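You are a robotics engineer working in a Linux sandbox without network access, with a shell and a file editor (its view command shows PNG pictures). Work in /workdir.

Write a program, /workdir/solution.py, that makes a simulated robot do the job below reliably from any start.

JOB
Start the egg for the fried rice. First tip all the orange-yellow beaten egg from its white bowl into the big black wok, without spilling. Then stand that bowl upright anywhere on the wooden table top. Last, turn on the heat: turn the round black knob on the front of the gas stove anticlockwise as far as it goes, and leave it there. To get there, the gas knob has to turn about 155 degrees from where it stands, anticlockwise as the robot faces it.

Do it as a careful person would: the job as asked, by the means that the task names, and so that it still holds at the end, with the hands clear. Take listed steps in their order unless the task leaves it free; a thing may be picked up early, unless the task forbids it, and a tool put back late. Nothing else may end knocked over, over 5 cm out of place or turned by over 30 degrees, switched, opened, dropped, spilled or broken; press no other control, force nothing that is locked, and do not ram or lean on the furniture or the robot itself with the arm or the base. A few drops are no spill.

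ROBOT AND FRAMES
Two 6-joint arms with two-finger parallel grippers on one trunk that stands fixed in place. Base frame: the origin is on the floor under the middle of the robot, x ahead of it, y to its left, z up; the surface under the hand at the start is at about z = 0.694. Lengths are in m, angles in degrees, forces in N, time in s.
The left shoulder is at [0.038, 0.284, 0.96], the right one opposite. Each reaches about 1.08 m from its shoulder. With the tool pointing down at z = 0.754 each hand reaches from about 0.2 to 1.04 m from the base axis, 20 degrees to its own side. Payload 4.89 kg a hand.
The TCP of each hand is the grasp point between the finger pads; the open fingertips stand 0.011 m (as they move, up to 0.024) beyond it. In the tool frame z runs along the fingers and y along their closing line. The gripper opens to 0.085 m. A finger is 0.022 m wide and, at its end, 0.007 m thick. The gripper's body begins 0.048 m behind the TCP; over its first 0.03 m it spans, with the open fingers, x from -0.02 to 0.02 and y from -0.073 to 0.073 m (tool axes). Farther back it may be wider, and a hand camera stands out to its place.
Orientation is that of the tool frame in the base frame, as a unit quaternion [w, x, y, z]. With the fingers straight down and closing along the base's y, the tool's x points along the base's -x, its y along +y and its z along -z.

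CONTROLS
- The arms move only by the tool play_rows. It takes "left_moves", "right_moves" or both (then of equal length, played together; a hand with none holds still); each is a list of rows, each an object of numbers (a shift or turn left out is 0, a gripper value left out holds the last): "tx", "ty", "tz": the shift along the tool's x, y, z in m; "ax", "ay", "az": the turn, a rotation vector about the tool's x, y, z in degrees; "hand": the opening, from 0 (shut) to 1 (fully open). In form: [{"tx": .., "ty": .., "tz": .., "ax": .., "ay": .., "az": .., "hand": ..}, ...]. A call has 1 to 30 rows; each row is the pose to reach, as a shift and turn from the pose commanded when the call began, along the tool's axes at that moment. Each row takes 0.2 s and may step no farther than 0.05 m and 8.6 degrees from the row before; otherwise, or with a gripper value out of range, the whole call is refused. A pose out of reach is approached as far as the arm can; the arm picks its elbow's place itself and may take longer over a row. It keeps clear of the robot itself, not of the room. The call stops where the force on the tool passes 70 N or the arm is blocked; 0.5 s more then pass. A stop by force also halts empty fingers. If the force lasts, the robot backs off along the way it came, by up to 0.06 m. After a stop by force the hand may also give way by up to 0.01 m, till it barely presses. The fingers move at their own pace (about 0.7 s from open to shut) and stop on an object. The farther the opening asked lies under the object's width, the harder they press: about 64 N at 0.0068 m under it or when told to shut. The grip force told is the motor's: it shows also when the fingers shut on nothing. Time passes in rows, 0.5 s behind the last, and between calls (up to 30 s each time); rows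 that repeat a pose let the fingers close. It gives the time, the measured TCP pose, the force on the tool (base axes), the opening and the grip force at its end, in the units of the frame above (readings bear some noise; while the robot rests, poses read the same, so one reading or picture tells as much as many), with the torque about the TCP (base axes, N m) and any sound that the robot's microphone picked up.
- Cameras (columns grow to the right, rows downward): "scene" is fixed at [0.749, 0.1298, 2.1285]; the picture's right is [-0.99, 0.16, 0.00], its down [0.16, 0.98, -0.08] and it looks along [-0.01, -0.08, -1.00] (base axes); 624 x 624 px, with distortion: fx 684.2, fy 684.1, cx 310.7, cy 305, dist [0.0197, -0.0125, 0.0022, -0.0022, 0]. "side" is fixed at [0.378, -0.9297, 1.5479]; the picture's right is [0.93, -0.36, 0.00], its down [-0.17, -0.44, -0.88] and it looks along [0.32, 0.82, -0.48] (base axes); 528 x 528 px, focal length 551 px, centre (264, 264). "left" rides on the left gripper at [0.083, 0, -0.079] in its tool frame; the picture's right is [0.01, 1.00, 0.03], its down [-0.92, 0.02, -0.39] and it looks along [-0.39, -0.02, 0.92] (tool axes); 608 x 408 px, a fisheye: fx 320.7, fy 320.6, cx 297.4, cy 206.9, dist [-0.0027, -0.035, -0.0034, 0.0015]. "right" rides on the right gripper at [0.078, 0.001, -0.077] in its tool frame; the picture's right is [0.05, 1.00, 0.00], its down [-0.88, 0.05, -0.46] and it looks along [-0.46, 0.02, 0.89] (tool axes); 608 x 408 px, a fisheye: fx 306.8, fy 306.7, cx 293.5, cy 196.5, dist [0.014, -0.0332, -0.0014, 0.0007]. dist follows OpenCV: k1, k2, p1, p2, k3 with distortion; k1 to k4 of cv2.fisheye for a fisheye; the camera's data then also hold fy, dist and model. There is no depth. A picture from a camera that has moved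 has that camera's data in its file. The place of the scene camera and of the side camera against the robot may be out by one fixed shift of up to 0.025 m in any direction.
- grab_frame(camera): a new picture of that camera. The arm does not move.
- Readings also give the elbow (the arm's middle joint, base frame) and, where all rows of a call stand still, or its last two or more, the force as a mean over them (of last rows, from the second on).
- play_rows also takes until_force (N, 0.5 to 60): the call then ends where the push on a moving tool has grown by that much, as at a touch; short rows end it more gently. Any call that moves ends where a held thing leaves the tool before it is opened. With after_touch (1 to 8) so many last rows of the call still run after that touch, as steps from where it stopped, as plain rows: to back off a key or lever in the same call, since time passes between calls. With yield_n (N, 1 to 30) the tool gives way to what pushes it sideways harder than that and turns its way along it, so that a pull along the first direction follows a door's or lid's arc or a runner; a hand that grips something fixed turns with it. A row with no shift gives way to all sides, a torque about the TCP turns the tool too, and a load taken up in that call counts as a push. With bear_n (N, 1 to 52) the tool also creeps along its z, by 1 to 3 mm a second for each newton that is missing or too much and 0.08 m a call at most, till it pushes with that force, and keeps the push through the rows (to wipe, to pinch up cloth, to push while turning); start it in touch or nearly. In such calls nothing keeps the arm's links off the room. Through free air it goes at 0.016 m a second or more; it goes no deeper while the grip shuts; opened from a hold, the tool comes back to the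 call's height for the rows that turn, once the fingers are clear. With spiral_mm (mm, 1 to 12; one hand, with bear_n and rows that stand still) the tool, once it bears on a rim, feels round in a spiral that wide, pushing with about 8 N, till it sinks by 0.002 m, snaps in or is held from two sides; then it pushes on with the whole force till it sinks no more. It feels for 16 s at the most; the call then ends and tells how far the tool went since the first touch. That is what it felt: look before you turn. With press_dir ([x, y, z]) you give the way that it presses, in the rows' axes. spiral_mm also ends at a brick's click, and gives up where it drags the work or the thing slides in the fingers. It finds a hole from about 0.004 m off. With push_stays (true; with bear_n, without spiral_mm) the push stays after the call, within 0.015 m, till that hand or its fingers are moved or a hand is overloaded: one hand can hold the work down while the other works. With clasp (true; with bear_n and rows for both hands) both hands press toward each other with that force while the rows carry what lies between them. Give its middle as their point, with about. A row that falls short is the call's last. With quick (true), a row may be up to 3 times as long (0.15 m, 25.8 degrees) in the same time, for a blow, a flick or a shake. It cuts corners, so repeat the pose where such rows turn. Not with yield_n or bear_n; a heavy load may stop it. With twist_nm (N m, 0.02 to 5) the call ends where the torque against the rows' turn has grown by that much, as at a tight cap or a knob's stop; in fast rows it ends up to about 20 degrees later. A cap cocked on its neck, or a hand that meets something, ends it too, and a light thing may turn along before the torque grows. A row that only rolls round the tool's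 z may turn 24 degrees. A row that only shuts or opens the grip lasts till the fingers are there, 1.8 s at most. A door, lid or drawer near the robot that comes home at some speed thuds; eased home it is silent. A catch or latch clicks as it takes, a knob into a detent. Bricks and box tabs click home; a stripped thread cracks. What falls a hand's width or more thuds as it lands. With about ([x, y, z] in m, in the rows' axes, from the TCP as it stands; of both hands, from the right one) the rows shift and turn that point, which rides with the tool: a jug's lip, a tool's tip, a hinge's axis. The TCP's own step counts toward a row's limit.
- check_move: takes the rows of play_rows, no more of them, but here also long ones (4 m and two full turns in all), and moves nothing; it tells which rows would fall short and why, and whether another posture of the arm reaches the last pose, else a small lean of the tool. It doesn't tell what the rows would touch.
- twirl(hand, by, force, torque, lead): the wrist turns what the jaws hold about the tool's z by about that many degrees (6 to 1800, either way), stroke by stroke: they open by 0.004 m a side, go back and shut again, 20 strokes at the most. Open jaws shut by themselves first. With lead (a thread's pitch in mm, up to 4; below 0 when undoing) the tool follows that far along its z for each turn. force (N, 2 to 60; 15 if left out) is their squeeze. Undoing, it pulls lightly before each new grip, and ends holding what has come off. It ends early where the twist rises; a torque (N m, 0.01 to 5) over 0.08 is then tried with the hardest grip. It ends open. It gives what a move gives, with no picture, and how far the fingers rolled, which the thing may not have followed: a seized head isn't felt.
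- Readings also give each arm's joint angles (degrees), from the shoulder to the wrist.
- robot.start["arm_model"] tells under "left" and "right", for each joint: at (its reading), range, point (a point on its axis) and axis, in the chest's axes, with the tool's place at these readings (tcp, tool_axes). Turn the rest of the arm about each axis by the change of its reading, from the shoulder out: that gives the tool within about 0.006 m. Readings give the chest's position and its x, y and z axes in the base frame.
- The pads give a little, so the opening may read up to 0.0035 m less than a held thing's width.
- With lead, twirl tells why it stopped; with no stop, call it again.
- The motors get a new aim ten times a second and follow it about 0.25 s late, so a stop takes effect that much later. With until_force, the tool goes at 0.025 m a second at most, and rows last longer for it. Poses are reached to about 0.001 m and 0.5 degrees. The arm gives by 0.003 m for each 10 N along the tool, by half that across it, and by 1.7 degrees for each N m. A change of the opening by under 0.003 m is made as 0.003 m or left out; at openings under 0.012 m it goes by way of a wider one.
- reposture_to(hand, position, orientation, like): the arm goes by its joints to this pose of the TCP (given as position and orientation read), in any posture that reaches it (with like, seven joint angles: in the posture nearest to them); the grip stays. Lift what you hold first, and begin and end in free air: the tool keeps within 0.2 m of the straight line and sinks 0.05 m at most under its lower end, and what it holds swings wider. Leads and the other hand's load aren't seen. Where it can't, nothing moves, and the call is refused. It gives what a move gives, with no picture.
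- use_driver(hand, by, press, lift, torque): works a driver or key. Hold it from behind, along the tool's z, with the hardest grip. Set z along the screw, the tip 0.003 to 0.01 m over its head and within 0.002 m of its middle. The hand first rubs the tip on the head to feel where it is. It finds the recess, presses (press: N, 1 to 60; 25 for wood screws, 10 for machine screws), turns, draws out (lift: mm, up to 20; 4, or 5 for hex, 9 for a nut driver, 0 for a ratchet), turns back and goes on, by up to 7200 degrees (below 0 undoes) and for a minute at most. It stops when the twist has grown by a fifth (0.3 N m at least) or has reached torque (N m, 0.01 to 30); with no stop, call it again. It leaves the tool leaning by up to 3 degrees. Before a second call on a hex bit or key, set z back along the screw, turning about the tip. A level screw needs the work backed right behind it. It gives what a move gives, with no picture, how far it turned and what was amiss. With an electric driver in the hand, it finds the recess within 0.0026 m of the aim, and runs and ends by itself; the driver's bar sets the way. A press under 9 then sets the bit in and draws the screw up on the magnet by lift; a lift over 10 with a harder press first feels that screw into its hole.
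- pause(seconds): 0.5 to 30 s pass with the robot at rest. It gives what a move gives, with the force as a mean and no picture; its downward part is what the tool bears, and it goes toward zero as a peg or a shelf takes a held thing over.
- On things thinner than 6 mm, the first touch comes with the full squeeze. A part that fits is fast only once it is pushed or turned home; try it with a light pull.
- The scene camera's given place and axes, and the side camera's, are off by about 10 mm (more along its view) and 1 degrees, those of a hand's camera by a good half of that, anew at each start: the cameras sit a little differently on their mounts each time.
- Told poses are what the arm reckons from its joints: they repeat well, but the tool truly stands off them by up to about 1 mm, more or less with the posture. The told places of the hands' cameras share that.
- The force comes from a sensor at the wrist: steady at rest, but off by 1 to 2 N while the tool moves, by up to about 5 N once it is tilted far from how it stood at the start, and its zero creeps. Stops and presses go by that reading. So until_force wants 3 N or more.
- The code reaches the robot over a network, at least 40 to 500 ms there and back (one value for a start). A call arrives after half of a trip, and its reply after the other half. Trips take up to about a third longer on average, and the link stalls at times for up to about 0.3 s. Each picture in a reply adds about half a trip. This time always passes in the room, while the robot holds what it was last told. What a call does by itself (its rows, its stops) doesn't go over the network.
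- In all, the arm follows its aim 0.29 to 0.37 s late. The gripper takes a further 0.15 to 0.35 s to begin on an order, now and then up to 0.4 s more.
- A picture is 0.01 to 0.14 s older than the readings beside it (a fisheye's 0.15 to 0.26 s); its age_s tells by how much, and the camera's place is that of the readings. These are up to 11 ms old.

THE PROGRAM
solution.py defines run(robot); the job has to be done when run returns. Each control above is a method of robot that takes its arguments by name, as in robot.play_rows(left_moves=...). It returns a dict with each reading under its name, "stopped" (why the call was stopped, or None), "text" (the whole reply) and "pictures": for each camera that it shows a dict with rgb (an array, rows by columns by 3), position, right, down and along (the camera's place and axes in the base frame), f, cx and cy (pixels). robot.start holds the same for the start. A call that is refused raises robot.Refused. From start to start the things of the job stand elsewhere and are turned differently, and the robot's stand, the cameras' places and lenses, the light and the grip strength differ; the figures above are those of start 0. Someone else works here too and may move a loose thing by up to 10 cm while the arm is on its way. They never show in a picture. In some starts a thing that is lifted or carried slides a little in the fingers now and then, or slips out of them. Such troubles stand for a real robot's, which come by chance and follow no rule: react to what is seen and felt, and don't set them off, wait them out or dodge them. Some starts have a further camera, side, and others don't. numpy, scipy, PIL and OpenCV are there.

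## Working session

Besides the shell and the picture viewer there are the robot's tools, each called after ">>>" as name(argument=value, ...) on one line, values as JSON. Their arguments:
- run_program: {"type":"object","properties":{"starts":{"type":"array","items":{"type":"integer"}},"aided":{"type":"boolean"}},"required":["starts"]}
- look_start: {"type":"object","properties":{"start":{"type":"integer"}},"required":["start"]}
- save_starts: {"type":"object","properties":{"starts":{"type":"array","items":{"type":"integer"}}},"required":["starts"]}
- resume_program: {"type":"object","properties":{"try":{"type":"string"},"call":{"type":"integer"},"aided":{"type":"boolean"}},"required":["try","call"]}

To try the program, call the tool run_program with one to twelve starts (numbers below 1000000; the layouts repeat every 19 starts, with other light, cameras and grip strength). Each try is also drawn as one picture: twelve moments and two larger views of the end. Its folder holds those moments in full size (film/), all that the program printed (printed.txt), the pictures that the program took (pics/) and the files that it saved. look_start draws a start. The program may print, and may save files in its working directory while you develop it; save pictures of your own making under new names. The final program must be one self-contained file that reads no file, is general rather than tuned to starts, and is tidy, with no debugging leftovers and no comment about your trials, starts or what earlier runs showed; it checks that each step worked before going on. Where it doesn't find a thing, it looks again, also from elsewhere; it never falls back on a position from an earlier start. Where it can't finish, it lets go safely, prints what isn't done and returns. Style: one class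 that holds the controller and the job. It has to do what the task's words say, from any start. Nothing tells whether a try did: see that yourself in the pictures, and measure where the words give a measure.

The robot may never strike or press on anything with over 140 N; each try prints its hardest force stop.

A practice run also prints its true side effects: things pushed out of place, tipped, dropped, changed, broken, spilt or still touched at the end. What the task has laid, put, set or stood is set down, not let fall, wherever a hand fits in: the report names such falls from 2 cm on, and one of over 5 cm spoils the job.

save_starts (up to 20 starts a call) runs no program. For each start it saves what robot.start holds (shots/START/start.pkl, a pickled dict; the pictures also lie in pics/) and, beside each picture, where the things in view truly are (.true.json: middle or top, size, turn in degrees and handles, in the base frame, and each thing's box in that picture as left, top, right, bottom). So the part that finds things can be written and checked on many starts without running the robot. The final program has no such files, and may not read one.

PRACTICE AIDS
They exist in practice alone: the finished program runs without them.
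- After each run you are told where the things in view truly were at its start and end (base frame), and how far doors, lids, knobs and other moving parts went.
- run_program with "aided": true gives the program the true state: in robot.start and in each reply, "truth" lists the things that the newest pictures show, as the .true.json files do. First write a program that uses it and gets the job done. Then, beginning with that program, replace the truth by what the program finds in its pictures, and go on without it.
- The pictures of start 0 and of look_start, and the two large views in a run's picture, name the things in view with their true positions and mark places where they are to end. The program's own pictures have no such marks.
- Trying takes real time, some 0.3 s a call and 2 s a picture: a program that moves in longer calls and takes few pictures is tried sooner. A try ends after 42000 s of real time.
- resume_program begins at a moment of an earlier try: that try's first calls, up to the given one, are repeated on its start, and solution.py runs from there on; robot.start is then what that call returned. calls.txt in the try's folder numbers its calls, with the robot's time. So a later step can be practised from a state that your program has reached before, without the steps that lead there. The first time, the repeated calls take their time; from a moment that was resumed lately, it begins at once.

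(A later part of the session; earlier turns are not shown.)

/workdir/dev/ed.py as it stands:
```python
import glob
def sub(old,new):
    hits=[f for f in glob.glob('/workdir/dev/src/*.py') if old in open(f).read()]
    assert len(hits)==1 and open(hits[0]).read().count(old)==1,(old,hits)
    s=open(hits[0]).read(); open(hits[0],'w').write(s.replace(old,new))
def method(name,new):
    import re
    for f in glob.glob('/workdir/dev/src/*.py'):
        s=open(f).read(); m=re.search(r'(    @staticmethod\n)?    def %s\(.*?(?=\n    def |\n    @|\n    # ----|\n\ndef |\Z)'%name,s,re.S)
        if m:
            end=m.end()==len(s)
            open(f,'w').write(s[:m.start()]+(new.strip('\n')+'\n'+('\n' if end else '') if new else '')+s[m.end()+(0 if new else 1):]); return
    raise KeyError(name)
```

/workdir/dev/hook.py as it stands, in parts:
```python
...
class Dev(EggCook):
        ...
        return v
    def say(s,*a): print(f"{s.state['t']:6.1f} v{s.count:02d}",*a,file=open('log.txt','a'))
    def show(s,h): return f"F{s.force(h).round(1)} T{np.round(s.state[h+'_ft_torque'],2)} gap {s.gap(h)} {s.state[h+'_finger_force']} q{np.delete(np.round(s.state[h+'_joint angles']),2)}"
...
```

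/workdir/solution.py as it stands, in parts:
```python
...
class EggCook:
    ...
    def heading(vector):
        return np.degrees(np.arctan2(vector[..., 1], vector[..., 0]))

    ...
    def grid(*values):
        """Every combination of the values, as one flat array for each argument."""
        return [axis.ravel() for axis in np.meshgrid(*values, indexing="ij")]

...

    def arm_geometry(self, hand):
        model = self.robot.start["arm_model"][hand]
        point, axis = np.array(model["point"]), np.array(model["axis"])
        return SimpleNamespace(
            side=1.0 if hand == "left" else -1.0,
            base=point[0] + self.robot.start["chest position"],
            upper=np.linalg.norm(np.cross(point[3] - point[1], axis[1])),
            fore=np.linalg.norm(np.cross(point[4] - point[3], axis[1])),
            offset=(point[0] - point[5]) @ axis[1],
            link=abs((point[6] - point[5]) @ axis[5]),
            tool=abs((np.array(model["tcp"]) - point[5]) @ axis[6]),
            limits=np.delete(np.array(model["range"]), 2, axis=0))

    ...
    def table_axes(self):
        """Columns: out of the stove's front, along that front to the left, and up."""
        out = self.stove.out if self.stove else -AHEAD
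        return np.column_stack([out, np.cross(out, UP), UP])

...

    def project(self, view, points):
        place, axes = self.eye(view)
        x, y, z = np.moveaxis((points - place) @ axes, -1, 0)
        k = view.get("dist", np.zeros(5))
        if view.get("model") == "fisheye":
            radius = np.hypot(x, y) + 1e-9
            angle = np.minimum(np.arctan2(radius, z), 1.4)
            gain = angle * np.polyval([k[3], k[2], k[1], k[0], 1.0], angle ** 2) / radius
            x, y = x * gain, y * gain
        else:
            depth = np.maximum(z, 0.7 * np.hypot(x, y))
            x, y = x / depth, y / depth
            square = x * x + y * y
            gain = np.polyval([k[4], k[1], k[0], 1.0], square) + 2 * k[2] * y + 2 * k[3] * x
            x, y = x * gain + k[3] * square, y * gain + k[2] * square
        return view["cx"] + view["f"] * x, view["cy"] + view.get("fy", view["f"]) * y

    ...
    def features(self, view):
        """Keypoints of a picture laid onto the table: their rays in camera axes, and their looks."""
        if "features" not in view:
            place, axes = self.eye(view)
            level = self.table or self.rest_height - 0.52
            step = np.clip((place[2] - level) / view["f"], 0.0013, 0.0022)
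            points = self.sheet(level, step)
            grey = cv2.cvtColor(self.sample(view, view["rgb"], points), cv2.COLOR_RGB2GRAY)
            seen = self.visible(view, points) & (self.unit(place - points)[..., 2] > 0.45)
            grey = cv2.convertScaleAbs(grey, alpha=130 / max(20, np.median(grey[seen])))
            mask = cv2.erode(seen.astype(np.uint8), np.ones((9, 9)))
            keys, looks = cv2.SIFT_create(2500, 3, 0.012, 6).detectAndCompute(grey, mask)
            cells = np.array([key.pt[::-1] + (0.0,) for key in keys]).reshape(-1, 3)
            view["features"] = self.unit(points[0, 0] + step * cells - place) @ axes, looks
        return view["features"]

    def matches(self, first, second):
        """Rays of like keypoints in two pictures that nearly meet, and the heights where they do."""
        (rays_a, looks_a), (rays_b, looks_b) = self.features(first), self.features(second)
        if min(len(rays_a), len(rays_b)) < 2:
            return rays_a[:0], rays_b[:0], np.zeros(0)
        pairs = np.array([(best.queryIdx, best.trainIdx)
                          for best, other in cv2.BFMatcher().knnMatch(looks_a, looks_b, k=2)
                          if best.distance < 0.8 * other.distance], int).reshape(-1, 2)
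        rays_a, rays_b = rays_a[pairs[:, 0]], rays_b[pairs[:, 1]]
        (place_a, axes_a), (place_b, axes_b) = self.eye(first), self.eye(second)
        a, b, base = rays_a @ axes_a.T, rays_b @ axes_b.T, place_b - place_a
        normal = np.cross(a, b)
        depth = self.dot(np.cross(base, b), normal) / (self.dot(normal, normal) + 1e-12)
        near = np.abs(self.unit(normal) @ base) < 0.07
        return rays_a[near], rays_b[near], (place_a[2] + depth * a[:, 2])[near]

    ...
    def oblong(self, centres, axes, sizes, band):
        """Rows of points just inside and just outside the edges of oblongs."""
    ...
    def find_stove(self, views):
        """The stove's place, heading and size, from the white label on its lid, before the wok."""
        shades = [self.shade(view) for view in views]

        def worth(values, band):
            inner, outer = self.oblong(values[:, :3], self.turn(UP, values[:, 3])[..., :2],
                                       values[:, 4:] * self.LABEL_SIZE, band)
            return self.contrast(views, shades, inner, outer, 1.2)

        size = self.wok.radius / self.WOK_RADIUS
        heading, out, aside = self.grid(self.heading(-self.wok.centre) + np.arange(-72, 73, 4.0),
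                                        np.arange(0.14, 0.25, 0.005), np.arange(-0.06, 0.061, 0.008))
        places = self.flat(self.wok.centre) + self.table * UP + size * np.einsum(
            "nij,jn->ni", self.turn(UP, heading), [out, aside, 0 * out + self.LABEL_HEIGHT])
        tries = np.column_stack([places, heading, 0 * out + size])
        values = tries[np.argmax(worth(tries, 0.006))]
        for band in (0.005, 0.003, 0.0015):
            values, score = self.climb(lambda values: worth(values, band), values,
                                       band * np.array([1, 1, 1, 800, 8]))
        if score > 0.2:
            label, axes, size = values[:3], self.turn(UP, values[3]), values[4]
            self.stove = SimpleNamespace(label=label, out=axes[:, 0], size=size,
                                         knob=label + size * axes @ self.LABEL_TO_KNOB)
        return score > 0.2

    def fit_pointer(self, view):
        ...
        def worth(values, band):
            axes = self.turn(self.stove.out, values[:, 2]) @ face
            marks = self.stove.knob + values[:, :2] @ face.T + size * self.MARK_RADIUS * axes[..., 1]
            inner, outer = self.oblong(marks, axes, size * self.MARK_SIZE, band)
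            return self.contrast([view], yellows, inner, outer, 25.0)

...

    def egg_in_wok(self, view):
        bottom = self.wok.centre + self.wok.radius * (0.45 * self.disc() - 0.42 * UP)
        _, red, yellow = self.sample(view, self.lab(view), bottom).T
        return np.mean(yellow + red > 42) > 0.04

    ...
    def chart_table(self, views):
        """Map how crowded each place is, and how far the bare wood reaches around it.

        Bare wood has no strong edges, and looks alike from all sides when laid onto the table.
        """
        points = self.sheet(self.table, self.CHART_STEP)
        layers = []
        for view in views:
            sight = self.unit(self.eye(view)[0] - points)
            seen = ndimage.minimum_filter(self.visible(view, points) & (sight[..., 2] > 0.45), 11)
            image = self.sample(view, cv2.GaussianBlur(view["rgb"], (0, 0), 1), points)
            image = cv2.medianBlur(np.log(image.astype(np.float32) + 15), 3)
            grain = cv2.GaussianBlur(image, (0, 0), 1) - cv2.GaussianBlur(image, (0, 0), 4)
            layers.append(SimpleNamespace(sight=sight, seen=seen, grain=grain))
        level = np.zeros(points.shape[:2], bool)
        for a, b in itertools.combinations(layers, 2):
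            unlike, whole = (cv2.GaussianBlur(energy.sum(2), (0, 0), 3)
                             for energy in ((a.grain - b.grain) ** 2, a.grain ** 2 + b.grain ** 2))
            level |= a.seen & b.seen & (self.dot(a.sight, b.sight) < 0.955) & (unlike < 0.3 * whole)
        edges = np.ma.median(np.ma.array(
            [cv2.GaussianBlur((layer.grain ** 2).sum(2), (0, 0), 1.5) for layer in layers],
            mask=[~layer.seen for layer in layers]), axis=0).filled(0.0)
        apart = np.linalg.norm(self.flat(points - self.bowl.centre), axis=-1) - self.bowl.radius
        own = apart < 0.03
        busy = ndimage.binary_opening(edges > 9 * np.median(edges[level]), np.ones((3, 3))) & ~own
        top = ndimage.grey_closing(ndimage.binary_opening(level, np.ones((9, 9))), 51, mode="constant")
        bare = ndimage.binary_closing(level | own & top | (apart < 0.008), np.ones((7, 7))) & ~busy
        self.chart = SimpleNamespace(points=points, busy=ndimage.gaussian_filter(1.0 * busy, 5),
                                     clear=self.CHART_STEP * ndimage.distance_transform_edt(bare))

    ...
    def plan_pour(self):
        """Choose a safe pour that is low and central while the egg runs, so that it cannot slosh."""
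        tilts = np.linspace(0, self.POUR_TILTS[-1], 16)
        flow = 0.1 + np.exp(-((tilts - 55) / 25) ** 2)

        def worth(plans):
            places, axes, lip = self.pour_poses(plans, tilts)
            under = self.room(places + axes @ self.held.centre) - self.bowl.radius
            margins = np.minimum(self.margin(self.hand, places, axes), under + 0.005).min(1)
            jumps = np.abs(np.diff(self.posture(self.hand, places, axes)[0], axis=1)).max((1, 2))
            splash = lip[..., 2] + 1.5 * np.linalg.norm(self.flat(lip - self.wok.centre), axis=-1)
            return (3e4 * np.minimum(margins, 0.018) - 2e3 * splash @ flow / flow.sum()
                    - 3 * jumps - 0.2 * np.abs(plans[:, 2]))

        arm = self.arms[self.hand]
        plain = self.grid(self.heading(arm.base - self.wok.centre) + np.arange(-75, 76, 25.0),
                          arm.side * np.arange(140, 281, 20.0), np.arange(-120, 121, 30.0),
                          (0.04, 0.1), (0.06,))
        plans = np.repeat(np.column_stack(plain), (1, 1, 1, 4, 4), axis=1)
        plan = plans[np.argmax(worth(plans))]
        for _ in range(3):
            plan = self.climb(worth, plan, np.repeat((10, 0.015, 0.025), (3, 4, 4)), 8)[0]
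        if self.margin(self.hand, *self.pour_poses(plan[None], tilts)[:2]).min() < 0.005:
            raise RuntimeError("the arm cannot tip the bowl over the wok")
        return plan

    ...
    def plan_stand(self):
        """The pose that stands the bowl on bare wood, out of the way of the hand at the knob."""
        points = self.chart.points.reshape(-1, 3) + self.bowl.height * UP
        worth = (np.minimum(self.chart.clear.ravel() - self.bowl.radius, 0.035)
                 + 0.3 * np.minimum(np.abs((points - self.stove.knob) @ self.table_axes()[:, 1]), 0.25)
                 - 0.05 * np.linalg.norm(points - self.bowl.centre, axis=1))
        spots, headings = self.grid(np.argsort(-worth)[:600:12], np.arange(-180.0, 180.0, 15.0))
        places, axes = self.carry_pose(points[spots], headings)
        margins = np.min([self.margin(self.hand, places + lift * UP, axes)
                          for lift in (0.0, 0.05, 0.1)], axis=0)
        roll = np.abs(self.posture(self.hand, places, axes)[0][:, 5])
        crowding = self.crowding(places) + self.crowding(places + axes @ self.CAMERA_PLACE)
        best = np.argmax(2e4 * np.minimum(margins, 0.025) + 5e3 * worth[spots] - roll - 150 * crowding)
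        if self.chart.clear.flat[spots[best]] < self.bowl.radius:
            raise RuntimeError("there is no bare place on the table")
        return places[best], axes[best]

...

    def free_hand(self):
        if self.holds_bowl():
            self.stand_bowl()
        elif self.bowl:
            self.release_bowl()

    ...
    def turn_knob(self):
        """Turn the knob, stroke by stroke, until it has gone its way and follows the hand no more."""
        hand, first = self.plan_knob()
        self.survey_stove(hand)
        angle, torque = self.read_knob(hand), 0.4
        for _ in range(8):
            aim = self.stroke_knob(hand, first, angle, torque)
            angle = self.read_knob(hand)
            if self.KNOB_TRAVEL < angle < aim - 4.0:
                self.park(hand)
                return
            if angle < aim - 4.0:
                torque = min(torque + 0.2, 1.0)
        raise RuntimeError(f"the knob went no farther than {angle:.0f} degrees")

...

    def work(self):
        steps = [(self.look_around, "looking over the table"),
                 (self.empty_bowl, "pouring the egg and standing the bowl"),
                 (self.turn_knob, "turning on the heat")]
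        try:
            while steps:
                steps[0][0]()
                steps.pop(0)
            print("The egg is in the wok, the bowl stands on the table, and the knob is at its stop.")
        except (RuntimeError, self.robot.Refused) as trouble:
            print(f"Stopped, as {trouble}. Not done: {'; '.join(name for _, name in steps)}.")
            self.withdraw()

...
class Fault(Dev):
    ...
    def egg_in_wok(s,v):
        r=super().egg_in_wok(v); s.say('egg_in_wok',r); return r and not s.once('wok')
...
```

```bash
cd /workdir/dev && cat > e3.py <<'E'
from ed import *
method('force','')
sub('Keypoints of a picture laid onto the table: their rays in camera axes, and their looks.','Keypoints of a picture laid onto the table: rays in camera axes, and descriptors.')
sub('Rays of like keypoints in two pictures that nearly meet, and the heights where they do.','Rays of like keypoints in two pictures that nearly meet, and at which heights.')
sub('''        heading, out, aside = self.grid(self.heading(-self.wok.centre) + np.arange(-72, 73, 4.0),
                                        np.arange(0.14, 0.25, 0.005), np.arange(-0.06, 0.061, 0.008))
''','''        heading, out, aside = self.grid(
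            self.heading(-self.wok.centre) + np.arange(-72, 73, 4.0),
            np.arange(0.14, 0.25, 0.005), np.arange(-0.06, 0.061, 0.008))
''')
sub('''            marks = self.stove.knob + values[:, :2] @ face.T + size * self.MARK_RADIUS * axes[..., 1]
            inner, outer = self.oblong(marks, axes,''','''            marks = values[:, :2] @ face.T + size * self.MARK_RADIUS * axes[..., 1]
            inner, outer = self.oblong(self.stove.knob + marks, axes,''')
sub('''        top = ndimage.grey_closing(ndimage.binary_opening(level, np.ones((9, 9))), 51, mode="constant")
''','''        patches = ndimage.binary_opening(level, np.ones((9, 9)))
        top = ndimage.grey_closing(patches, 51, mode="constant")
''')
sub('Choose a safe pour that is low and central while the egg runs, so that it cannot slosh.','Choose a safe pour that is low and central while the egg runs, against sloshing.')
sub('''        worth = (np.minimum(self.chart.clear.ravel() - self.bowl.radius, 0.035)
                 + 0.3 * np.minimum(np.abs((points - self.stove.knob) @ self.table_axes()[:, 1]), 0.25)
''','''        beside_knob = np.abs((points - self.stove.knob) @ self.table_axes()[:, 1])
        worth = (np.minimum(self.chart.clear.ravel() - self.bowl.radius, 0.035)
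                 + 0.3 * np.minimum(beside_knob, 0.25)
''')
sub('''        best = np.argmax(2e4 * np.minimum(margins, 0.025) + 5e3 * worth[spots] - roll - 150 * crowding)
''','''        best = np.argmax(2e4 * np.minimum(margins, 0.025) + 5e3 * worth[spots]
                         - roll - 150 * crowding)
''')
sub('Turn the knob, stroke by stroke, until it has gone its way and follows the hand no more.','Turn the knob, stroke by stroke, until it has gone its way and follows no farther.')
sub('The egg is in the wok, the bowl stands on the table, and the knob is at its stop.','The egg is in the wok, the bowl is on the table, and the knob is at its stop.')
sub('''    def arm_geometry(self, hand):
''','''    def arm_geometry(self, hand):
        """An arm's link lengths and joint ranges, from the model that the robot gives."""
''')
sub('''    def project(self, view, points):
''','''    def project(self, view, points):
        """The columns and rows at which a picture shows these points."""
''')
sub('''    def egg_in_wok(self, view):
''','''    def egg_in_wok(self, view):
        """Whether a picture shows a pool of egg on the wok's bottom."""
''')
sub('''    def free_hand(self):
''','''    def free_hand(self):
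        """Put the bowl down if it is held, and get the fingers clear of it."""
''')
sub('''    def work(self):
''','''    def work(self):
        """Do the steps in order; after one that fails, tell what is left and let go."""
''')
E
python e3.py && sed -i "s/    def say(s,\*a)/    def force(s,h): return np.array(s.state[h+'_wrist_force'])\n    def say(s,*a)/" hook.py && cat src/*.py > ../solution.py && awk 'length>100' ../solution.py; cd .. && python -c "import solution" && sed -n '/looking around/,$p' solution.py
```

```text
    # ---------------------------------------------------------------- looking around

    def look_around(self):
        """Draw the hands back, and measure the table, the wok and the stove."""
        for hand in ("right", "left"):
            self.move(hand, [self.rest_pose(hand)])
        for lean in (10.0, 25.0, 0.0):
            self.views["scene"].append(self.snap("scene"))
            views = [views[-1] for views in self.views.values()]
            if self.guess_table(views) and (self.find_wok(views[2:]) or self.find_wok(views)):
                break
            for hand in self.arms:
                place, axes = self.rest_pose(hand)
                self.move(hand, [(place + 0.004 * lean * AHEAD, self.turn(LEFT, -lean) @ axes)])
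                self.views[hand].append(self.snap(hand))
        else:
            raise RuntimeError("the table with the wok was not found")
        eggs = self.find_egg(views)
        self.hand = "right" if len(eggs) and eggs[0] @ LEFT < -0.1 else "left"
        self.survey_stove(self.hand)

    def survey_stove(self, hand):
        """Look at the stove from several sides, which also calibrates this hand's camera."""
        arm = self.arms[hand]
        for aside in (0.0, 20.0, -20.0):
            front = self.flat(self.wok.centre)
            front += self.table * UP - (self.wok.radius + 0.06) * self.unit(front)
            heading = self.heading(front - arm.base) + aside
            views = [self.look(hand, self.viewpoint(hand, front, distance, heading + arm.side * yaw,
                                                    slope, arm.side * spin), self.FULL_GAP)
                     for distance, yaw, slope, spin in self.STOVE_LOOKS]
            if self.guess_table(views) and self.calibrate(hand):
                self.calibrate_scene(self.hand)
                self.find_wok(self.views["scene"][-1:])
                if self.find_stove(views):
                    return
        raise RuntimeError("the stove was not found")

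    def note_bowl(self, centre, radius):
        self.bowl = SimpleNamespace(centre=centre, radius=radius, height=centre[2] - self.table)
        self.bowl_places.append(centre)

    def look_at_bowl(self, looks):
        heading = self.heading(self.table_axes()[:, 1])
        return [self.look(self.hand, self.viewpoint(self.hand, self.bowl.centre, distance,
                                                    heading + yaw, slope, spin), self.FULL_GAP)
                for distance, yaw, slope, spin in looks]

    def find_bowl(self):
        """Find the bowl by the egg in it, and measure it from close by."""
        for rank in (0, 0, 1, 0, 2):
            self.park(self.hand)
            self.wait(0.5)
            places = self.find_egg([self.snap(camera) for camera in self.views])
            if len(places) <= rank:
                continue
            radius = self.BOWL_RADIUS * self.stove.size
            centre = self.flat(places[rank]) + (self.table + radius) * UP
            self.note_bowl(centre, radius)
            views = self.look_at_bowl(self.BOWL_LOOKS)
            self.calibrate(self.hand)
            centre, radius, score = self.fit_rim(views, centre, radius, 0.032)
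            self.note_bowl(centre, radius)
            shapely = abs(self.bowl.height / radius - self.BOWL_HEIGHT_PER_RADIUS) < 0.12
            if score > 0.4 and shapely and self.egg_share(views[-1]) > 0.8:
                self.chart_table(self.views[self.hand][-10:] + [self.snap("scene")])
                return
        raise RuntimeError("no bowl with egg in it was found")

    def check_bowl(self):
        """See that the bowl stands upright near where it was left. Tells whether it is empty."""
        for look, reach in zip(self.BOWL_LOOKS[::-1], (0.02, 0.12, 0.24)):
            views = self.look_at_bowl([look]) + [self.snap("scene")]
            centre, _, score = self.fit_rim(views, self.bowl.centre, self.bowl.radius, reach, True)
            if score > 0.35:
                self.note_bowl(centre, self.bowl.radius)
                if reach > 0.02:
                    views = self.look_at_bowl(self.BOWL_LOOKS[-1:])
                return self.egg_share(views[0]) < 0.3
        raise RuntimeError("the bowl is not seen standing upright on the table")

    def check_wok(self):
        """See that the egg lies in the wok: from afar, or else from close by."""
        hand = self.hand
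        self.park(hand)
        if not self.egg_in_wok(self.snap("scene")):
            heading = self.heading(self.wok.centre - self.arms[hand].base)
            view = self.look(hand, self.viewpoint(hand, self.wok.centre, 0.3, heading, 25.0, 0.0))
            self.park(hand)
            if not self.egg_in_wok(view):
                raise RuntimeError("no egg is seen in the wok")

    # ---------------------------------------------------------------- the egg and the bowl

    def rise(self, height, **options):
        place, axes = self.pose(self.hand)
        self.move(self.hand, [(place + height * UP, axes)], **options)

    def holds_bowl(self):
        return self.held is not None and 0.0015 < self.gap(self.hand) < 0.012

    def check_hold(self):
        if not self.holds_bowl():
            raise RuntimeError("the bowl is not in the fingers")

    def take_bowl(self):
        """Pinch the bowl's wall above the egg, and lift it."""
        hand, bowl, bearing = self.hand, self.bowl, self.plan_pinch()
        place, axes = self.pinch_pose(bearing)
        view = self.look(hand, (place + 0.06 * UP, axes), self.PINCH_GAP)
        centre, _, score = self.fit_rim([view], bowl.centre, bowl.radius, 0.012, True)
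        if score < 0.28 or np.linalg.norm(centre - bowl.centre) > 0.006:
            raise RuntimeError("the bowl is no longer where it was seen")
        bowl.centre = centre
        if self.play(hand, [self.pinch_pose(bearing)], speed=0.025, until_force=5):
            raise RuntimeError("the fingers met something on their way to the rim")
        self.set_gap(hand, 0.0)
        place, axes = self.pose(hand)
        self.held = SimpleNamespace(centre=(bowl.centre - place) @ axes, axis=UP @ axes)
        self.check_hold()
        self.rise(self.LIFT, speed=0.04)
        self.check_hold()

    def pour_egg(self):
        """Carry the bowl over the wok, tip it until it has run dry, and right it there."""
        def tipping(goal):
            tilt = np.degrees(np.arccos(np.clip(self.pose(hand)[1][2] @ self.held.axis, -1, 1)))
            places, axes, _ = self.pour_poses(plan[None], np.linspace(tilt, goal, 26))
            return list(zip(places[0], axes[0]))

        self.find_wok([self.snap("scene")])
        hand, plan = self.hand, self.plan_pour()
        self.move(hand, self.plan_carry(self.pose(hand), tipping(0.0)[-1]), speed=0.1, spin=30.0)
        self.check_hold()
        self.tipped = True
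        try:
            for goal, spin, rest in self.POUR_STAGES:
                self.move(hand, tipping(goal), speed=0.06, spin=spin)
                self.wait(rest)
            self.shake_bowl()
        finally:
            self.move(hand, tipping(0.0), speed=0.12, spin=30.0)
        self.wait(self.DRIP_TIME)
        self.check_hold()

    def shake_bowl(self):
        """Bob the tipped bowl up and down: the last of the egg clings to its lip."""
        stroke = self.SHAKE_STROKE * UP @ self.pose(self.hand)[1]
        rows = [dict(zip(("tx", "ty", "tz"), (share * stroke).tolist())) for share in (1, 0) * 15]
        for _ in range(2):
            self.state = self.robot.play_rows(**{self.hand + "_moves": rows}, quick=True)
            if self.state["stopped"]:
                raise RuntimeError(f"the shaking ended early: {self.state['stopped']}")

    def stand_bowl(self):
        """Lower the bowl onto bare wood until the table bears it, and open the fingers.

        A bowl that has slid down in the fingers touches early, so the last stretch is felt for.
        """
        hand = self.hand
        for _ in range(3):
            place, axes = self.plan_stand()
            path = [(place + self.LIFT * UP, axes)]
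            if self.bowl_in(self.pose(hand))[0][2] > self.wok.centre[2]:
                path = self.plan_carry(path[0], self.pose(hand))[::-1]
            self.move(hand, path, speed=0.12, spin=35.0)
            touched = (self.play(hand, [(place + 0.03 * UP, axes)], speed=0.025, until_force=5)
                       or self.play(hand, [(place - 0.015 * UP, axes)], speed=0.009, until_force=3))
            self.check_hold()
            if touched and self.pose(hand)[0][2] < place[2] + 0.03:
                self.release_bowl()
                return
            apart = self.flat(self.chart.points - self.bowl_in((place, axes))[0])
            self.chart.clear = np.minimum(self.chart.clear, np.linalg.norm(apart, axis=-1))
            self.move(hand, [(place + self.LIFT * UP, axes)], speed=0.06)
        raise RuntimeError("the bowl found no footing on the table")

    def release_bowl(self):
        """Open the fingers a little and draw them up, noting where the bowl is left."""
        if self.held:
            self.bowl.centre = (self.flat(self.bowl_in(self.pose(self.hand))[0])
                                + (self.table + self.bowl.height) * UP)
            self.held = None
            self.set_gap(self.hand, self.PINCH_GAP)
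        if self.room(self.pose(self.hand)[0]) < 0.12:
            self.rise(self.LIFT, speed=0.06)

    def empty_bowl(self):
        """Pour, and stand the bowl. One that has moved, slipped or kept egg is taken anew."""
        for _ in range(6):
            if not self.tipped:
                self.find_bowl()
            try:
                self.take_bowl()
                self.pour_egg()
                self.stand_bowl()
            except RuntimeError as trouble:
                print(f"Looking at the bowl again, as {trouble}.")
                self.free_hand()
            if self.tipped and self.check_bowl():
                self.check_wok()
                return
        raise RuntimeError("the egg is still in the bowl")

    def free_hand(self):
        """Put the bowl down if it is held, and get the fingers clear of it."""
        if self.holds_bowl():
            self.stand_bowl()
        elif self.bowl:
            self.release_bowl()

    # ---------------------------------------------------------------- the knob

    def read_knob(self, hand):
        """Look at the knob from between the fingers: refine its place, and tell its angle."""
        for roll, back in ((0.0, 0.04), (20.0, 0.055), (-20.0, 0.07)):
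            view = self.look(hand, self.knob_pose(roll, back), 0.06)
            knob, angle, score = self.fit_pointer(view)
            if score > 0.3:
                self.stove.knob = knob
                return angle
        raise RuntimeError("the knob's mark was not found")

    def stroke_knob(self, hand, first, angle, torque):
        """Grip the bar by its sides or its ends, as the wrist allows, and turn it some way.

        The stroke ends early where the knob resists with this torque. Returns the angle aimed at.
        """
        quarters, rest = divmod(angle - first + 12.0, 90.0)
        roll = first + rest - 12.0
        sweep = min(first + 90.0 - roll, max(self.KNOB_TRAVEL - angle, 0.0) + 13.0)
        swift = np.clip(self.KNOB_TRAVEL - 8.0 - angle, 0.0, sweep)
        width = self.stove.size * (self.BAR_LENGTH if quarters % 2 else self.BAR_WIDTH)
        self.move(hand, [self.knob_pose(roll, 0.025)], gap=width + 0.02)
        try:
            if self.play(hand, [self.knob_pose(roll)], speed=0.02, until_force=5):
                raise RuntimeError("the fingers met something on their way to the knob")
            self.set_gap(hand, 0.0)
            for start, end, spin, limit in ((0.0, swift, 14.0, torque + 0.3),
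                                            (swift, sweep, 4.0, torque)):
                poses = [self.knob_pose(roll + step) for step in np.linspace(start, end, 20)[1:]]
                if end > start and self.play(hand, poses, spin=spin, twist_nm=limit):
                    break
        finally:
            self.set_gap(hand, width + 0.02)
            place, axes = self.pose(hand)
            self.move(hand, [(place + 0.03 * self.stove.out, axes)], speed=0.05)
        return angle + sweep

    def turn_knob(self):
        """Turn the knob, stroke by stroke, until it has gone its way and follows no farther."""
        hand, first = self.plan_knob()
        self.survey_stove(hand)
        angle, torque = self.read_knob(hand), 0.4
        for _ in range(8):
            aim = self.stroke_knob(hand, first, angle, torque)
            angle = self.read_knob(hand)
            if self.KNOB_TRAVEL < angle < aim - 4.0:
                self.park(hand)
                return
            if angle < aim - 4.0:
                torque = min(torque + 0.2, 1.0)
        raise RuntimeError(f"the knob went no farther than {angle:.0f} degrees")

    # ---------------------------------------------------------------- the job

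    def work(self):
        """Do the steps in order; after one that fails, tell what is left and let go."""
        steps = [(self.look_around, "looking over the table"),
                 (self.empty_bowl, "pouring the egg and standing the bowl"),
                 (self.turn_knob, "turning on the heat")]
        try:
            while steps:
                steps[0][0]()
                steps.pop(0)
            print("The egg is in the wok, the bowl is on the table, and the knob is at its stop.")
        except (RuntimeError, self.robot.Refused) as trouble:
            print(f"Stopped, as {trouble}. Not done: {'; '.join(name for _, name in steps)}.")
            self.withdraw()

    def withdraw(self):
        """Put down what is held and take the hands away, as far as that can be done safely."""
        try:
            self.free_hand()
            for hand in self.arms if self.wok else ():
                self.park(hand)
        except (RuntimeError, self.robot.Refused) as trouble:
            print(f"The hands stay where they are, as {trouble}.")


def run(robot):
    EggCook(robot).work()
```

>>> run_program(starts=[200,201,202,203,204,205,206,207,208,209,210,211])

```text
start 200: the program ran to its end; ended at 225 s after 100 calls; force stops 0; side effects: none; picture: runs/018_start200/film.png
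truly, at the start (base frame, m): white egg bowl middle [0.565, 0.098, 0.806], turned -22.0 degrees; wok middle [0.941, -0.067, 0.973], turned -92.0 degrees; gas knob middle [0.681, -0.133, 0.822], turned to 0.0 degrees (shut 0.0, open 160.0)
truly, at the end (base frame, m): white egg bowl middle [0.574, 0.125, 0.806], turned -24.0 degrees; wok middle [0.941, -0.067, 0.973], turned -92.0 degrees; gas knob middle [0.68, -0.134, 0.822], turned to 160.0 degrees (shut 0.0, open 160.0)
truly, parts that move: gas knob turns from 0 (shut) to 160 (open) degrees: 0 at the start, 0 to 160 on the way, 160 at the end; cartridge bay lid turns from 0 (shut) to 105 (open) degrees: -0 at the start, -0 to -0 on the way, -0 at the end; cartridge lock slider slides from 0 (shut) to 25 (open) mm: 24.8 at the start, 24 to 24.8 on the way, 24 at the end; dial turns from 0 (shut) to 355 (open) degrees: 0 at the start, 0 to 0 on the way, 0 at the end
The egg is in the wok, the bowl is on the table, and the knob is at its stop.

start 201: the program ran to its end; ended at 223 s after 100 calls; force stops 0; side effects: none; picture: runs/018_start201/film.png
truly, at the start (base frame, m): white egg bowl middle [0.512, 0.525, 0.743], turned 49.0 degrees; wok middle [0.912, 0.053, 0.895], turned -87.0 degrees; gas knob middle [0.68, -0.025, 0.758], turned to 0.0 degrees (shut 0.0, open 160.0)
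truly, at the end (base frame, m): white egg bowl middle [0.527, 0.258, 0.743], turned 14.0 degrees; wok middle [0.912, 0.053, 0.895], turned -88.0 degrees; gas knob middle [0.68, -0.025, 0.758], turned to 160.0 degrees (shut 0.0, open 160.0)
truly, parts that move: gas knob turns from 0 (shut) to 160 (open) degrees: 0 at the start, 0 to 160 on the way, 160 at the end; cartridge bay lid turns from 0 (shut) to 105 (open) degrees: -0 at the start, -0 to -0 on the way, -0 at the end; cartridge lock slider slides from 0 (shut) to 23 (open) mm: 22.6 at the start, 22.3 to 22.6 on the way, 22.3 at the end; dial turns from 0 (shut) to 355 (open) degrees: 0 at the start, 0 to 0 on the way, 0 at the end
The egg is in the wok, the bowl is on the table, and the knob is at its stop.

start 202: the program ran to its end; ended at 227 s after 100 calls; force stops 0; side effects: none; picture: runs/018_start202/film.png
truly, at the start (base frame, m): white egg bowl middle [0.542, 0.243, 0.729], turned -34.0 degrees; wok middle [0.964, -0.079, 0.88], turned -96.0 degrees; gas knob middle [0.723, -0.123, 0.743], turned to 0.0 degrees (shut 0.0, open 160.0)
truly, at the end (base frame, m): white egg bowl middle [0.588, 0.222, 0.729], turned -49.0 degrees; wok middle [0.964, -0.079, 0.88], turned -96.0 degrees; gas knob middle [0.723, -0.124, 0.743], turned to 160.0 degrees (shut 0.0, open 160.0)
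truly, parts that move: gas knob turns from 0 (shut) to 160 (open) degrees: 0 at the start, 0 to 160 on the way, 160 at the end; cartridge bay lid turns from 0 (shut) to 105 (open) degrees: -0 at the start, -0 to -0 on the way, -0 at the end; cartridge lock slider slides from 0 (shut) to 23 (open) mm: 22.2 at the start, 20.9 to 22.2 on the way, 20.9 at the end; dial turns from 0 (shut) to 355 (open) degrees: 0 at the start, 0 to 0 on the way, 0 at the end
The egg is in the wok, the bowl is on the table, and the knob is at its stop.

start 203: the program ran to its end; ended at 242 s after 99 calls; force stops 0; side effects: none; picture: runs/018_start203/film.png
truly, at the start (base frame, m): white egg bowl middle [0.721, 0.152, 0.719], turned -83.0 degrees; wok middle [0.914, -0.154, 0.868], turned -130.0 degrees; gas knob middle [0.695, -0.057, 0.734], turned to 0.0 degrees (shut 0.0, open 160.0); light switch rocker middle [0.377, -0.593, 1.239], turned to 7.0 degrees (shut -7.0, open 7.0)
truly, at the end (base frame, m): white egg bowl middle [0.759, 0.213, 0.719], turned -73.0 degrees; wok middle [0.914, -0.154, 0.868], turned -130.0 degrees; gas knob middle [0.695, -0.057, 0.734], turned to 160.0 degrees (shut 0.0, open 160.0); light switch rocker middle [0.377, -0.593, 1.239], turned to 7.0 degrees (shut -7.0, open 7.0)
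truly, parts that move: gas knob turns from 0 (shut) to 160 (open) degrees: 0 at the start, 0 to 160 on the way, 160 at the end; light switch rocker turns from -7 (shut) to 7 (open) degrees: 7 at the start, 7 to 7 on the way, 7 at the end; cartridge bay lid turns from 0 (shut) to 105 (open) degrees: -0 at the start, -0 to -0 on the way, -0 at the end; dial turns from 0 (shut) to 355 (open) degrees: 0 at the start, 0 to 0 on the way, 0 at the end; cartridge lock slider slides from 0 (shut) to 22 (open) mm: 19.7 at the start, 18.7 to 19.7 on the way, 18.7 at the end
The egg is in the wok, the bowl is on the table, and the knob is at its stop.

start 204: the program ran to its end; ended at 221 s after 100 calls; force stops 0; side effects: none; picture: runs/018_start204/film.png
truly, at the start (base frame, m): white egg bowl middle [0.434, 0.2, 0.729], turned 1.0 degrees; wok middle [0.855, 0.01, 0.879], turned -88.0 degrees; gas knob middle [0.626, -0.066, 0.744], turned to 0.0 degrees (shut 0.0, open 160.0)
truly, at the end (base frame, m): white egg bowl middle [0.475, 0.195, 0.729], turned -30.0 degrees; wok middle [0.855, 0.009, 0.879], turned -88.0 degrees; gas knob middle [0.626, -0.066, 0.744], turned to 160.0 degrees (shut 0.0, open 160.0)
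truly, parts that move: gas knob turns from 0 (shut) to 160 (open) degrees: 0 at the start, 0 to 160 on the way, 160 at the end; cartridge bay lid turns from 0 (shut) to 105 (open) degrees: -0 at the start, -0 to -0 on the way, -0 at the end; cartridge lock slider slides from 0 (shut) to 22 (open) mm: 21.7 at the start, 21.1 to 21.7 on the way, 21.1 at the end; dial turns from 0 (shut) to 355 (open) degrees: 0 at the start, 0 to 0 on the way, 0 at the end
The egg is in the wok, the bowl is on the table, and the knob is at its stop.

start 205: the program ran to its end; ended at 258 s after 100 calls; force stops 0; side effects: none; picture: runs/018_start205/film.png
truly, at the start (base frame, m): white egg bowl middle [0.388, 0.417, 0.825], turned 179.0 degrees; wok middle [0.902, 0.046, 0.994], turned -84.0 degrees; gas knob middle [0.648, -0.056, 0.841], turned to 0.0 degrees (shut 0.0, open 160.0)
truly, at the end (base frame, m): white egg bowl middle [0.577, 0.229, 0.825], turned 108.0 degrees; wok middle [0.902, 0.046, 0.994], turned -84.0 degrees; gas knob middle [0.648, -0.056, 0.841], turned to 160.0 degrees (shut 0.0, open 160.0)
truly, parts that move: gas knob turns from 0 (shut) to 160 (open) degrees: 0 at the start, 0 to 160 on the way, 160 at the end; cartridge bay lid turns from 0 (shut) to 105 (open) degrees: -0 at the start, -0 to -0 on the way, -0 at the end; cartridge lock slider slides from 0 (shut) to 25 (open) mm: 25.2 at the start, 25 to 25.2 on the way, 25 at the end; dial turns from 0 (shut) to 355 (open) degrees: 0 at the start, 0 to 0 on the way, 0 at the end
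The egg is in the wok, the bowl is on the table, and the knob is at its stop.

start 206: the program ran to its end; ended at 236 s after 100 calls; force stops 0; side effects: none; picture: runs/018_start206/film.png
truly, at the start (base frame, m): white egg bowl middle [0.466, 0.212, 0.743], turned 54.0 degrees; wok middle [0.873, 0.092, 0.896], turned -83.0 degrees; gas knob middle [0.644, -0.004, 0.757], turned to 0.0 degrees (shut 0.0, open 160.0)
truly, at the end (base frame, m): white egg bowl middle [0.473, 0.224, 0.743], turned 62.0 degrees; wok middle [0.872, 0.093, 0.896], turned -84.0 degrees; gas knob middle [0.643, -0.003, 0.757], turned to 160.0 degrees (shut 0.0, open 160.0)
truly, parts that move: gas knob turns from 0 (shut) to 160 (open) degrees: 0 at the start, 0 to 160 on the way, 160 at the end; cartridge bay lid turns from 0 (shut) to 105 (open) degrees: -0 at the start, -0 to -0 on the way, -0 at the end; cartridge lock slider slides from 0 (shut) to 23 (open) mm: 22.4 at the start, 21.8 to 22.4 on the way, 21.8 at the end; dial turns from 0 (shut) to 355 (open) degrees: 0 at the start, 0 to 0 on the way, 0 at the end
The egg is in the wok, the bowl is on the table, and the knob is at its stop.

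start 207: the program ran to its end; ended at 245 s after 101 calls; force stops 0; side effects: none; picture: runs/018_start207/film.png
truly, at the start (base frame, m): white egg bowl middle [0.365, 0.507, 0.739], turned 84.0 degrees; wok middle [0.858, 0.098, 0.89], turned -84.0 degrees; gas knob middle [0.632, 0.007, 0.754], turned to 0.0 degrees (shut 0.0, open 160.0)
truly, at the end (base frame, m): white egg bowl middle [0.477, 0.527, 0.739], turned 47.0 degrees; wok middle [0.858, 0.098, 0.89], turned -84.0 degrees; gas knob middle [0.632, 0.007, 0.754], turned to 160.0 degrees (shut 0.0, open 160.0)
truly, parts that move: gas knob turns from 0 (shut) to 160 (open) degrees: 0 at the start, 0 to 160 on the way, 160 at the end; cartridge bay lid turns from 0 (shut) to 105 (open) degrees: -0 at the start, -0 to -0 on the way, -0 at the end; cartridge lock slider slides from 0 (shut) to 23 (open) mm: 22.5 at the start, 22.3 to 22.5 on the way, 22.3 at the end; dial turns from 0 (shut) to 355 (open) degrees: 0 at the start, 0 to 0 on the way, 0 at the end
The egg is in the wok, the bowl is on the table, and the knob is at its stop.

start 208: the program ran to its end; ended at 236 s after 102 calls; force stops 0; side effects: none; picture: runs/018_start208/film.png
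truly, at the start (base frame, m): white egg bowl middle [0.439, 0.447, 0.84], turned -95.0 degrees; wok middle [0.904, -0.087, 1.012], turned -96.0 degrees; gas knob middle [0.631, -0.138, 0.857], turned to 0.0 degrees (shut 0.0, open 160.0)
truly, at the end (base frame, m): white egg bowl middle [0.53, 0.424, 0.84], turned -144.0 degrees; wok middle [0.903, -0.088, 1.012], turned -95.0 degrees; gas knob middle [0.631, -0.139, 0.857], turned to 160.0 degrees (shut 0.0, open 160.0)
truly, parts that move: gas knob turns from 0 (shut) to 160 (open) degrees: 0 at the start, 0 to 160 on the way, 160 at the end; cartridge bay lid turns from 0 (shut) to 105 (open) degrees: -0 at the start, -0 to -0 on the way, -0 at the end; cartridge lock slider slides from 0 (shut) to 26 (open) mm: 24.6 at the start, 23.1 to 24.6 on the way, 23.1 at the end; dial turns from 0 (shut) to 355 (open) degrees: 0 at the start, 0 to 0 on the way, 0 at the end
The egg is in the wok, the bowl is on the table, and the knob is at its stop.

start 209: the program ran to its end; ended at 252 s after 100 calls; force stops 0; side effects: none; picture: runs/018_start209/film.png
truly, at the start (base frame, m): white egg bowl middle [0.565, 0.097, 0.723], turned 32.0 degrees; wok middle [0.918, 0.023, 0.871], turned -88.0 degrees; gas knob middle [0.69, -0.05, 0.737], turned to 0.0 degrees (shut 0.0, open 160.0)
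truly, at the end (base frame, m): white egg bowl middle [0.565, 0.197, 0.723], turned 38.0 degrees; wok middle [0.918, 0.023, 0.871], turned -88.0 degrees; gas knob middle [0.691, -0.052, 0.737], turned to 160.0 degrees (shut 0.0, open 160.0)
truly, parts that move: gas knob turns from 0 (shut) to 160 (open) degrees: 0 at the start, 0 to 160 on the way, 160 at the end; cartridge bay lid turns from 0 (shut) to 105 (open) degrees: -0 at the start, -0 to -0 on the way, -0 at the end; cartridge lock slider slides from 0 (shut) to 22 (open) mm: 21.8 at the start, 21 to 21.8 on the way, 21 at the end; dial turns from 0 (shut) to 355 (open) degrees: 0 at the start, 0 to 0 on the way, 0 at the end
The egg is in the wok, the bowl is on the table, and the knob is at its stop.

start 210: the program ran to its end; ended at 242 s after 101 calls; force stops 0; side effects: none; picture: runs/018_start210/film.png
truly, at the start (base frame, m): white egg bowl middle [0.477, 0.446, 0.74], turned 156.0 degrees; wok middle [0.88, -0.041, 0.894], turned -92.0 degrees; gas knob middle [0.638, -0.1, 0.755], turned to 0.0 degrees (shut 0.0, open 160.0)
truly, at the end (base frame, m): white egg bowl middle [0.49, 0.356, 0.74], turned 149.0 degrees; wok middle [0.879, -0.041, 0.894], turned -92.0 degrees; gas knob middle [0.638, -0.1, 0.755], turned to 160.0 degrees (shut 0.0, open 160.0)
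truly, parts that move: gas knob turns from 0 (shut) to 160 (open) degrees: 0 at the start, 0 to 160 on the way, 160 at the end; cartridge bay lid turns from 0 (shut) to 105 (open) degrees: -0 at the start, -0 to -0 on the way, -0 at the end; cartridge lock slider slides from 0 (shut) to 23 (open) mm: 22.9 at the start, 22.9 to 22.9 on the way, 22.9 at the end; dial turns from 0 (shut) to 355 (open) degrees: 0 at the start, 0 to 0 on the way, 0 at the end
The egg is in the wok, the bowl is on the table, and the knob is at its stop.

start 211: the program ran to its end; ended at 234 s after 101 calls; force stops 0; side effects: none; picture: runs/018_start211/film.png
truly, at the start (base frame, m): white egg bowl middle [0.5, 0.421, 0.726], turned 20.0 degrees; wok middle [0.918, -0.056, 0.876], turned -95.0 degrees; gas knob middle [0.68, -0.104, 0.741], turned to 0.0 degrees (shut 0.0, open 160.0)
truly, at the end (base frame, m): white egg bowl middle [0.543, 0.415, 0.726], turned 5.0 degrees; wok middle [0.918, -0.056, 0.876], turned -95.0 degrees; gas knob middle [0.68, -0.104, 0.741], turned to 160.0 degrees (shut 0.0, open 160.0)
truly, parts that move: gas knob turns from 0 (shut) to 160 (open) degrees: 0 at the start, 0 to 160 on the way, 160 at the end; cartridge bay lid turns from 0 (shut) to 105 (open) degrees: -0 at the start, -0 to -0 on the way, -0 at the end; cartridge lock slider slides from 0 (shut) to 22 (open) mm: 22.4 at the start, 22.3 to 22.4 on the way, 22.3 at the end; dial turns from 0 (shut) to 355 (open) degrees: 0 at the start, 0 to 0 on the way, 0 at the end
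The egg is in the wok, the bowl is on the table, and the knob is at its stop.
```

```bash
cd /workdir/dev && ls ../runs/018_start200/film ../runs/018_start200/pics | tr '\n' ' '; cat > ends.py <<'E'
import sys,glob,cv2,numpy as np
ims=[]
for d in sys.argv[1:]:
    f=cv2.imread(d+'/film.png'); im=cv2.resize(f[600:1000,120:520],(470,470),interpolation=cv2.INTER_CUBIC); cv2.putText(im,d.split('start')[-1],(5,25),0,.8,(0,255,0),2); ims.append(im)
ims+=[0*ims[0]]*(-len(ims)%4)
cv2.imwrite('/tmp/m.png',np.vstack([np.hstack(ims[k:k+4]) for k in range(0,len(ims),4)]))
E
python ends.py ../runs/018_*
```

```text
../runs/018_start200/film: 00_0s.png 01_18s.png 02_31s.png 03_39s.png 04_60s.png 05_85s.png 06_104s.png 07_127s.png 08_138s.png 09_156s.png 10_187s.png 11_225s.png  ../runs/018_start200/pics: 000_left.json 000_left.png 000_right.json 000_right.png 000_scene.json 000_scene.png 000_side.json 000_side.png 003_scene.json 003_scene.png 006_left.json 006_left.png 010_left.json 010_left.png 013_left.json 013_left.png 018_left.json 018_left.png 019_right.json 019_right.png 020_scene.json 020_scene.png 023_left.json 023_left.png 027_left.json 027_left.png 031_left.json 031_left.png 032_scene.json 032_scene.png 035_left.json 035_left.png 040_scene.json 040_scene.png 072_left.json 072_left.png 073_scene.json 073_scene.png 075_scene.json 075_scene.png 078_right.json 078_right.png 082_right.json 082_right.png 085_right.json 085_right.png 089_right.json 089_right.png 099_right.json 099_right.png 112_right.json 112_right.png 123_right.json 123_right.png 
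```

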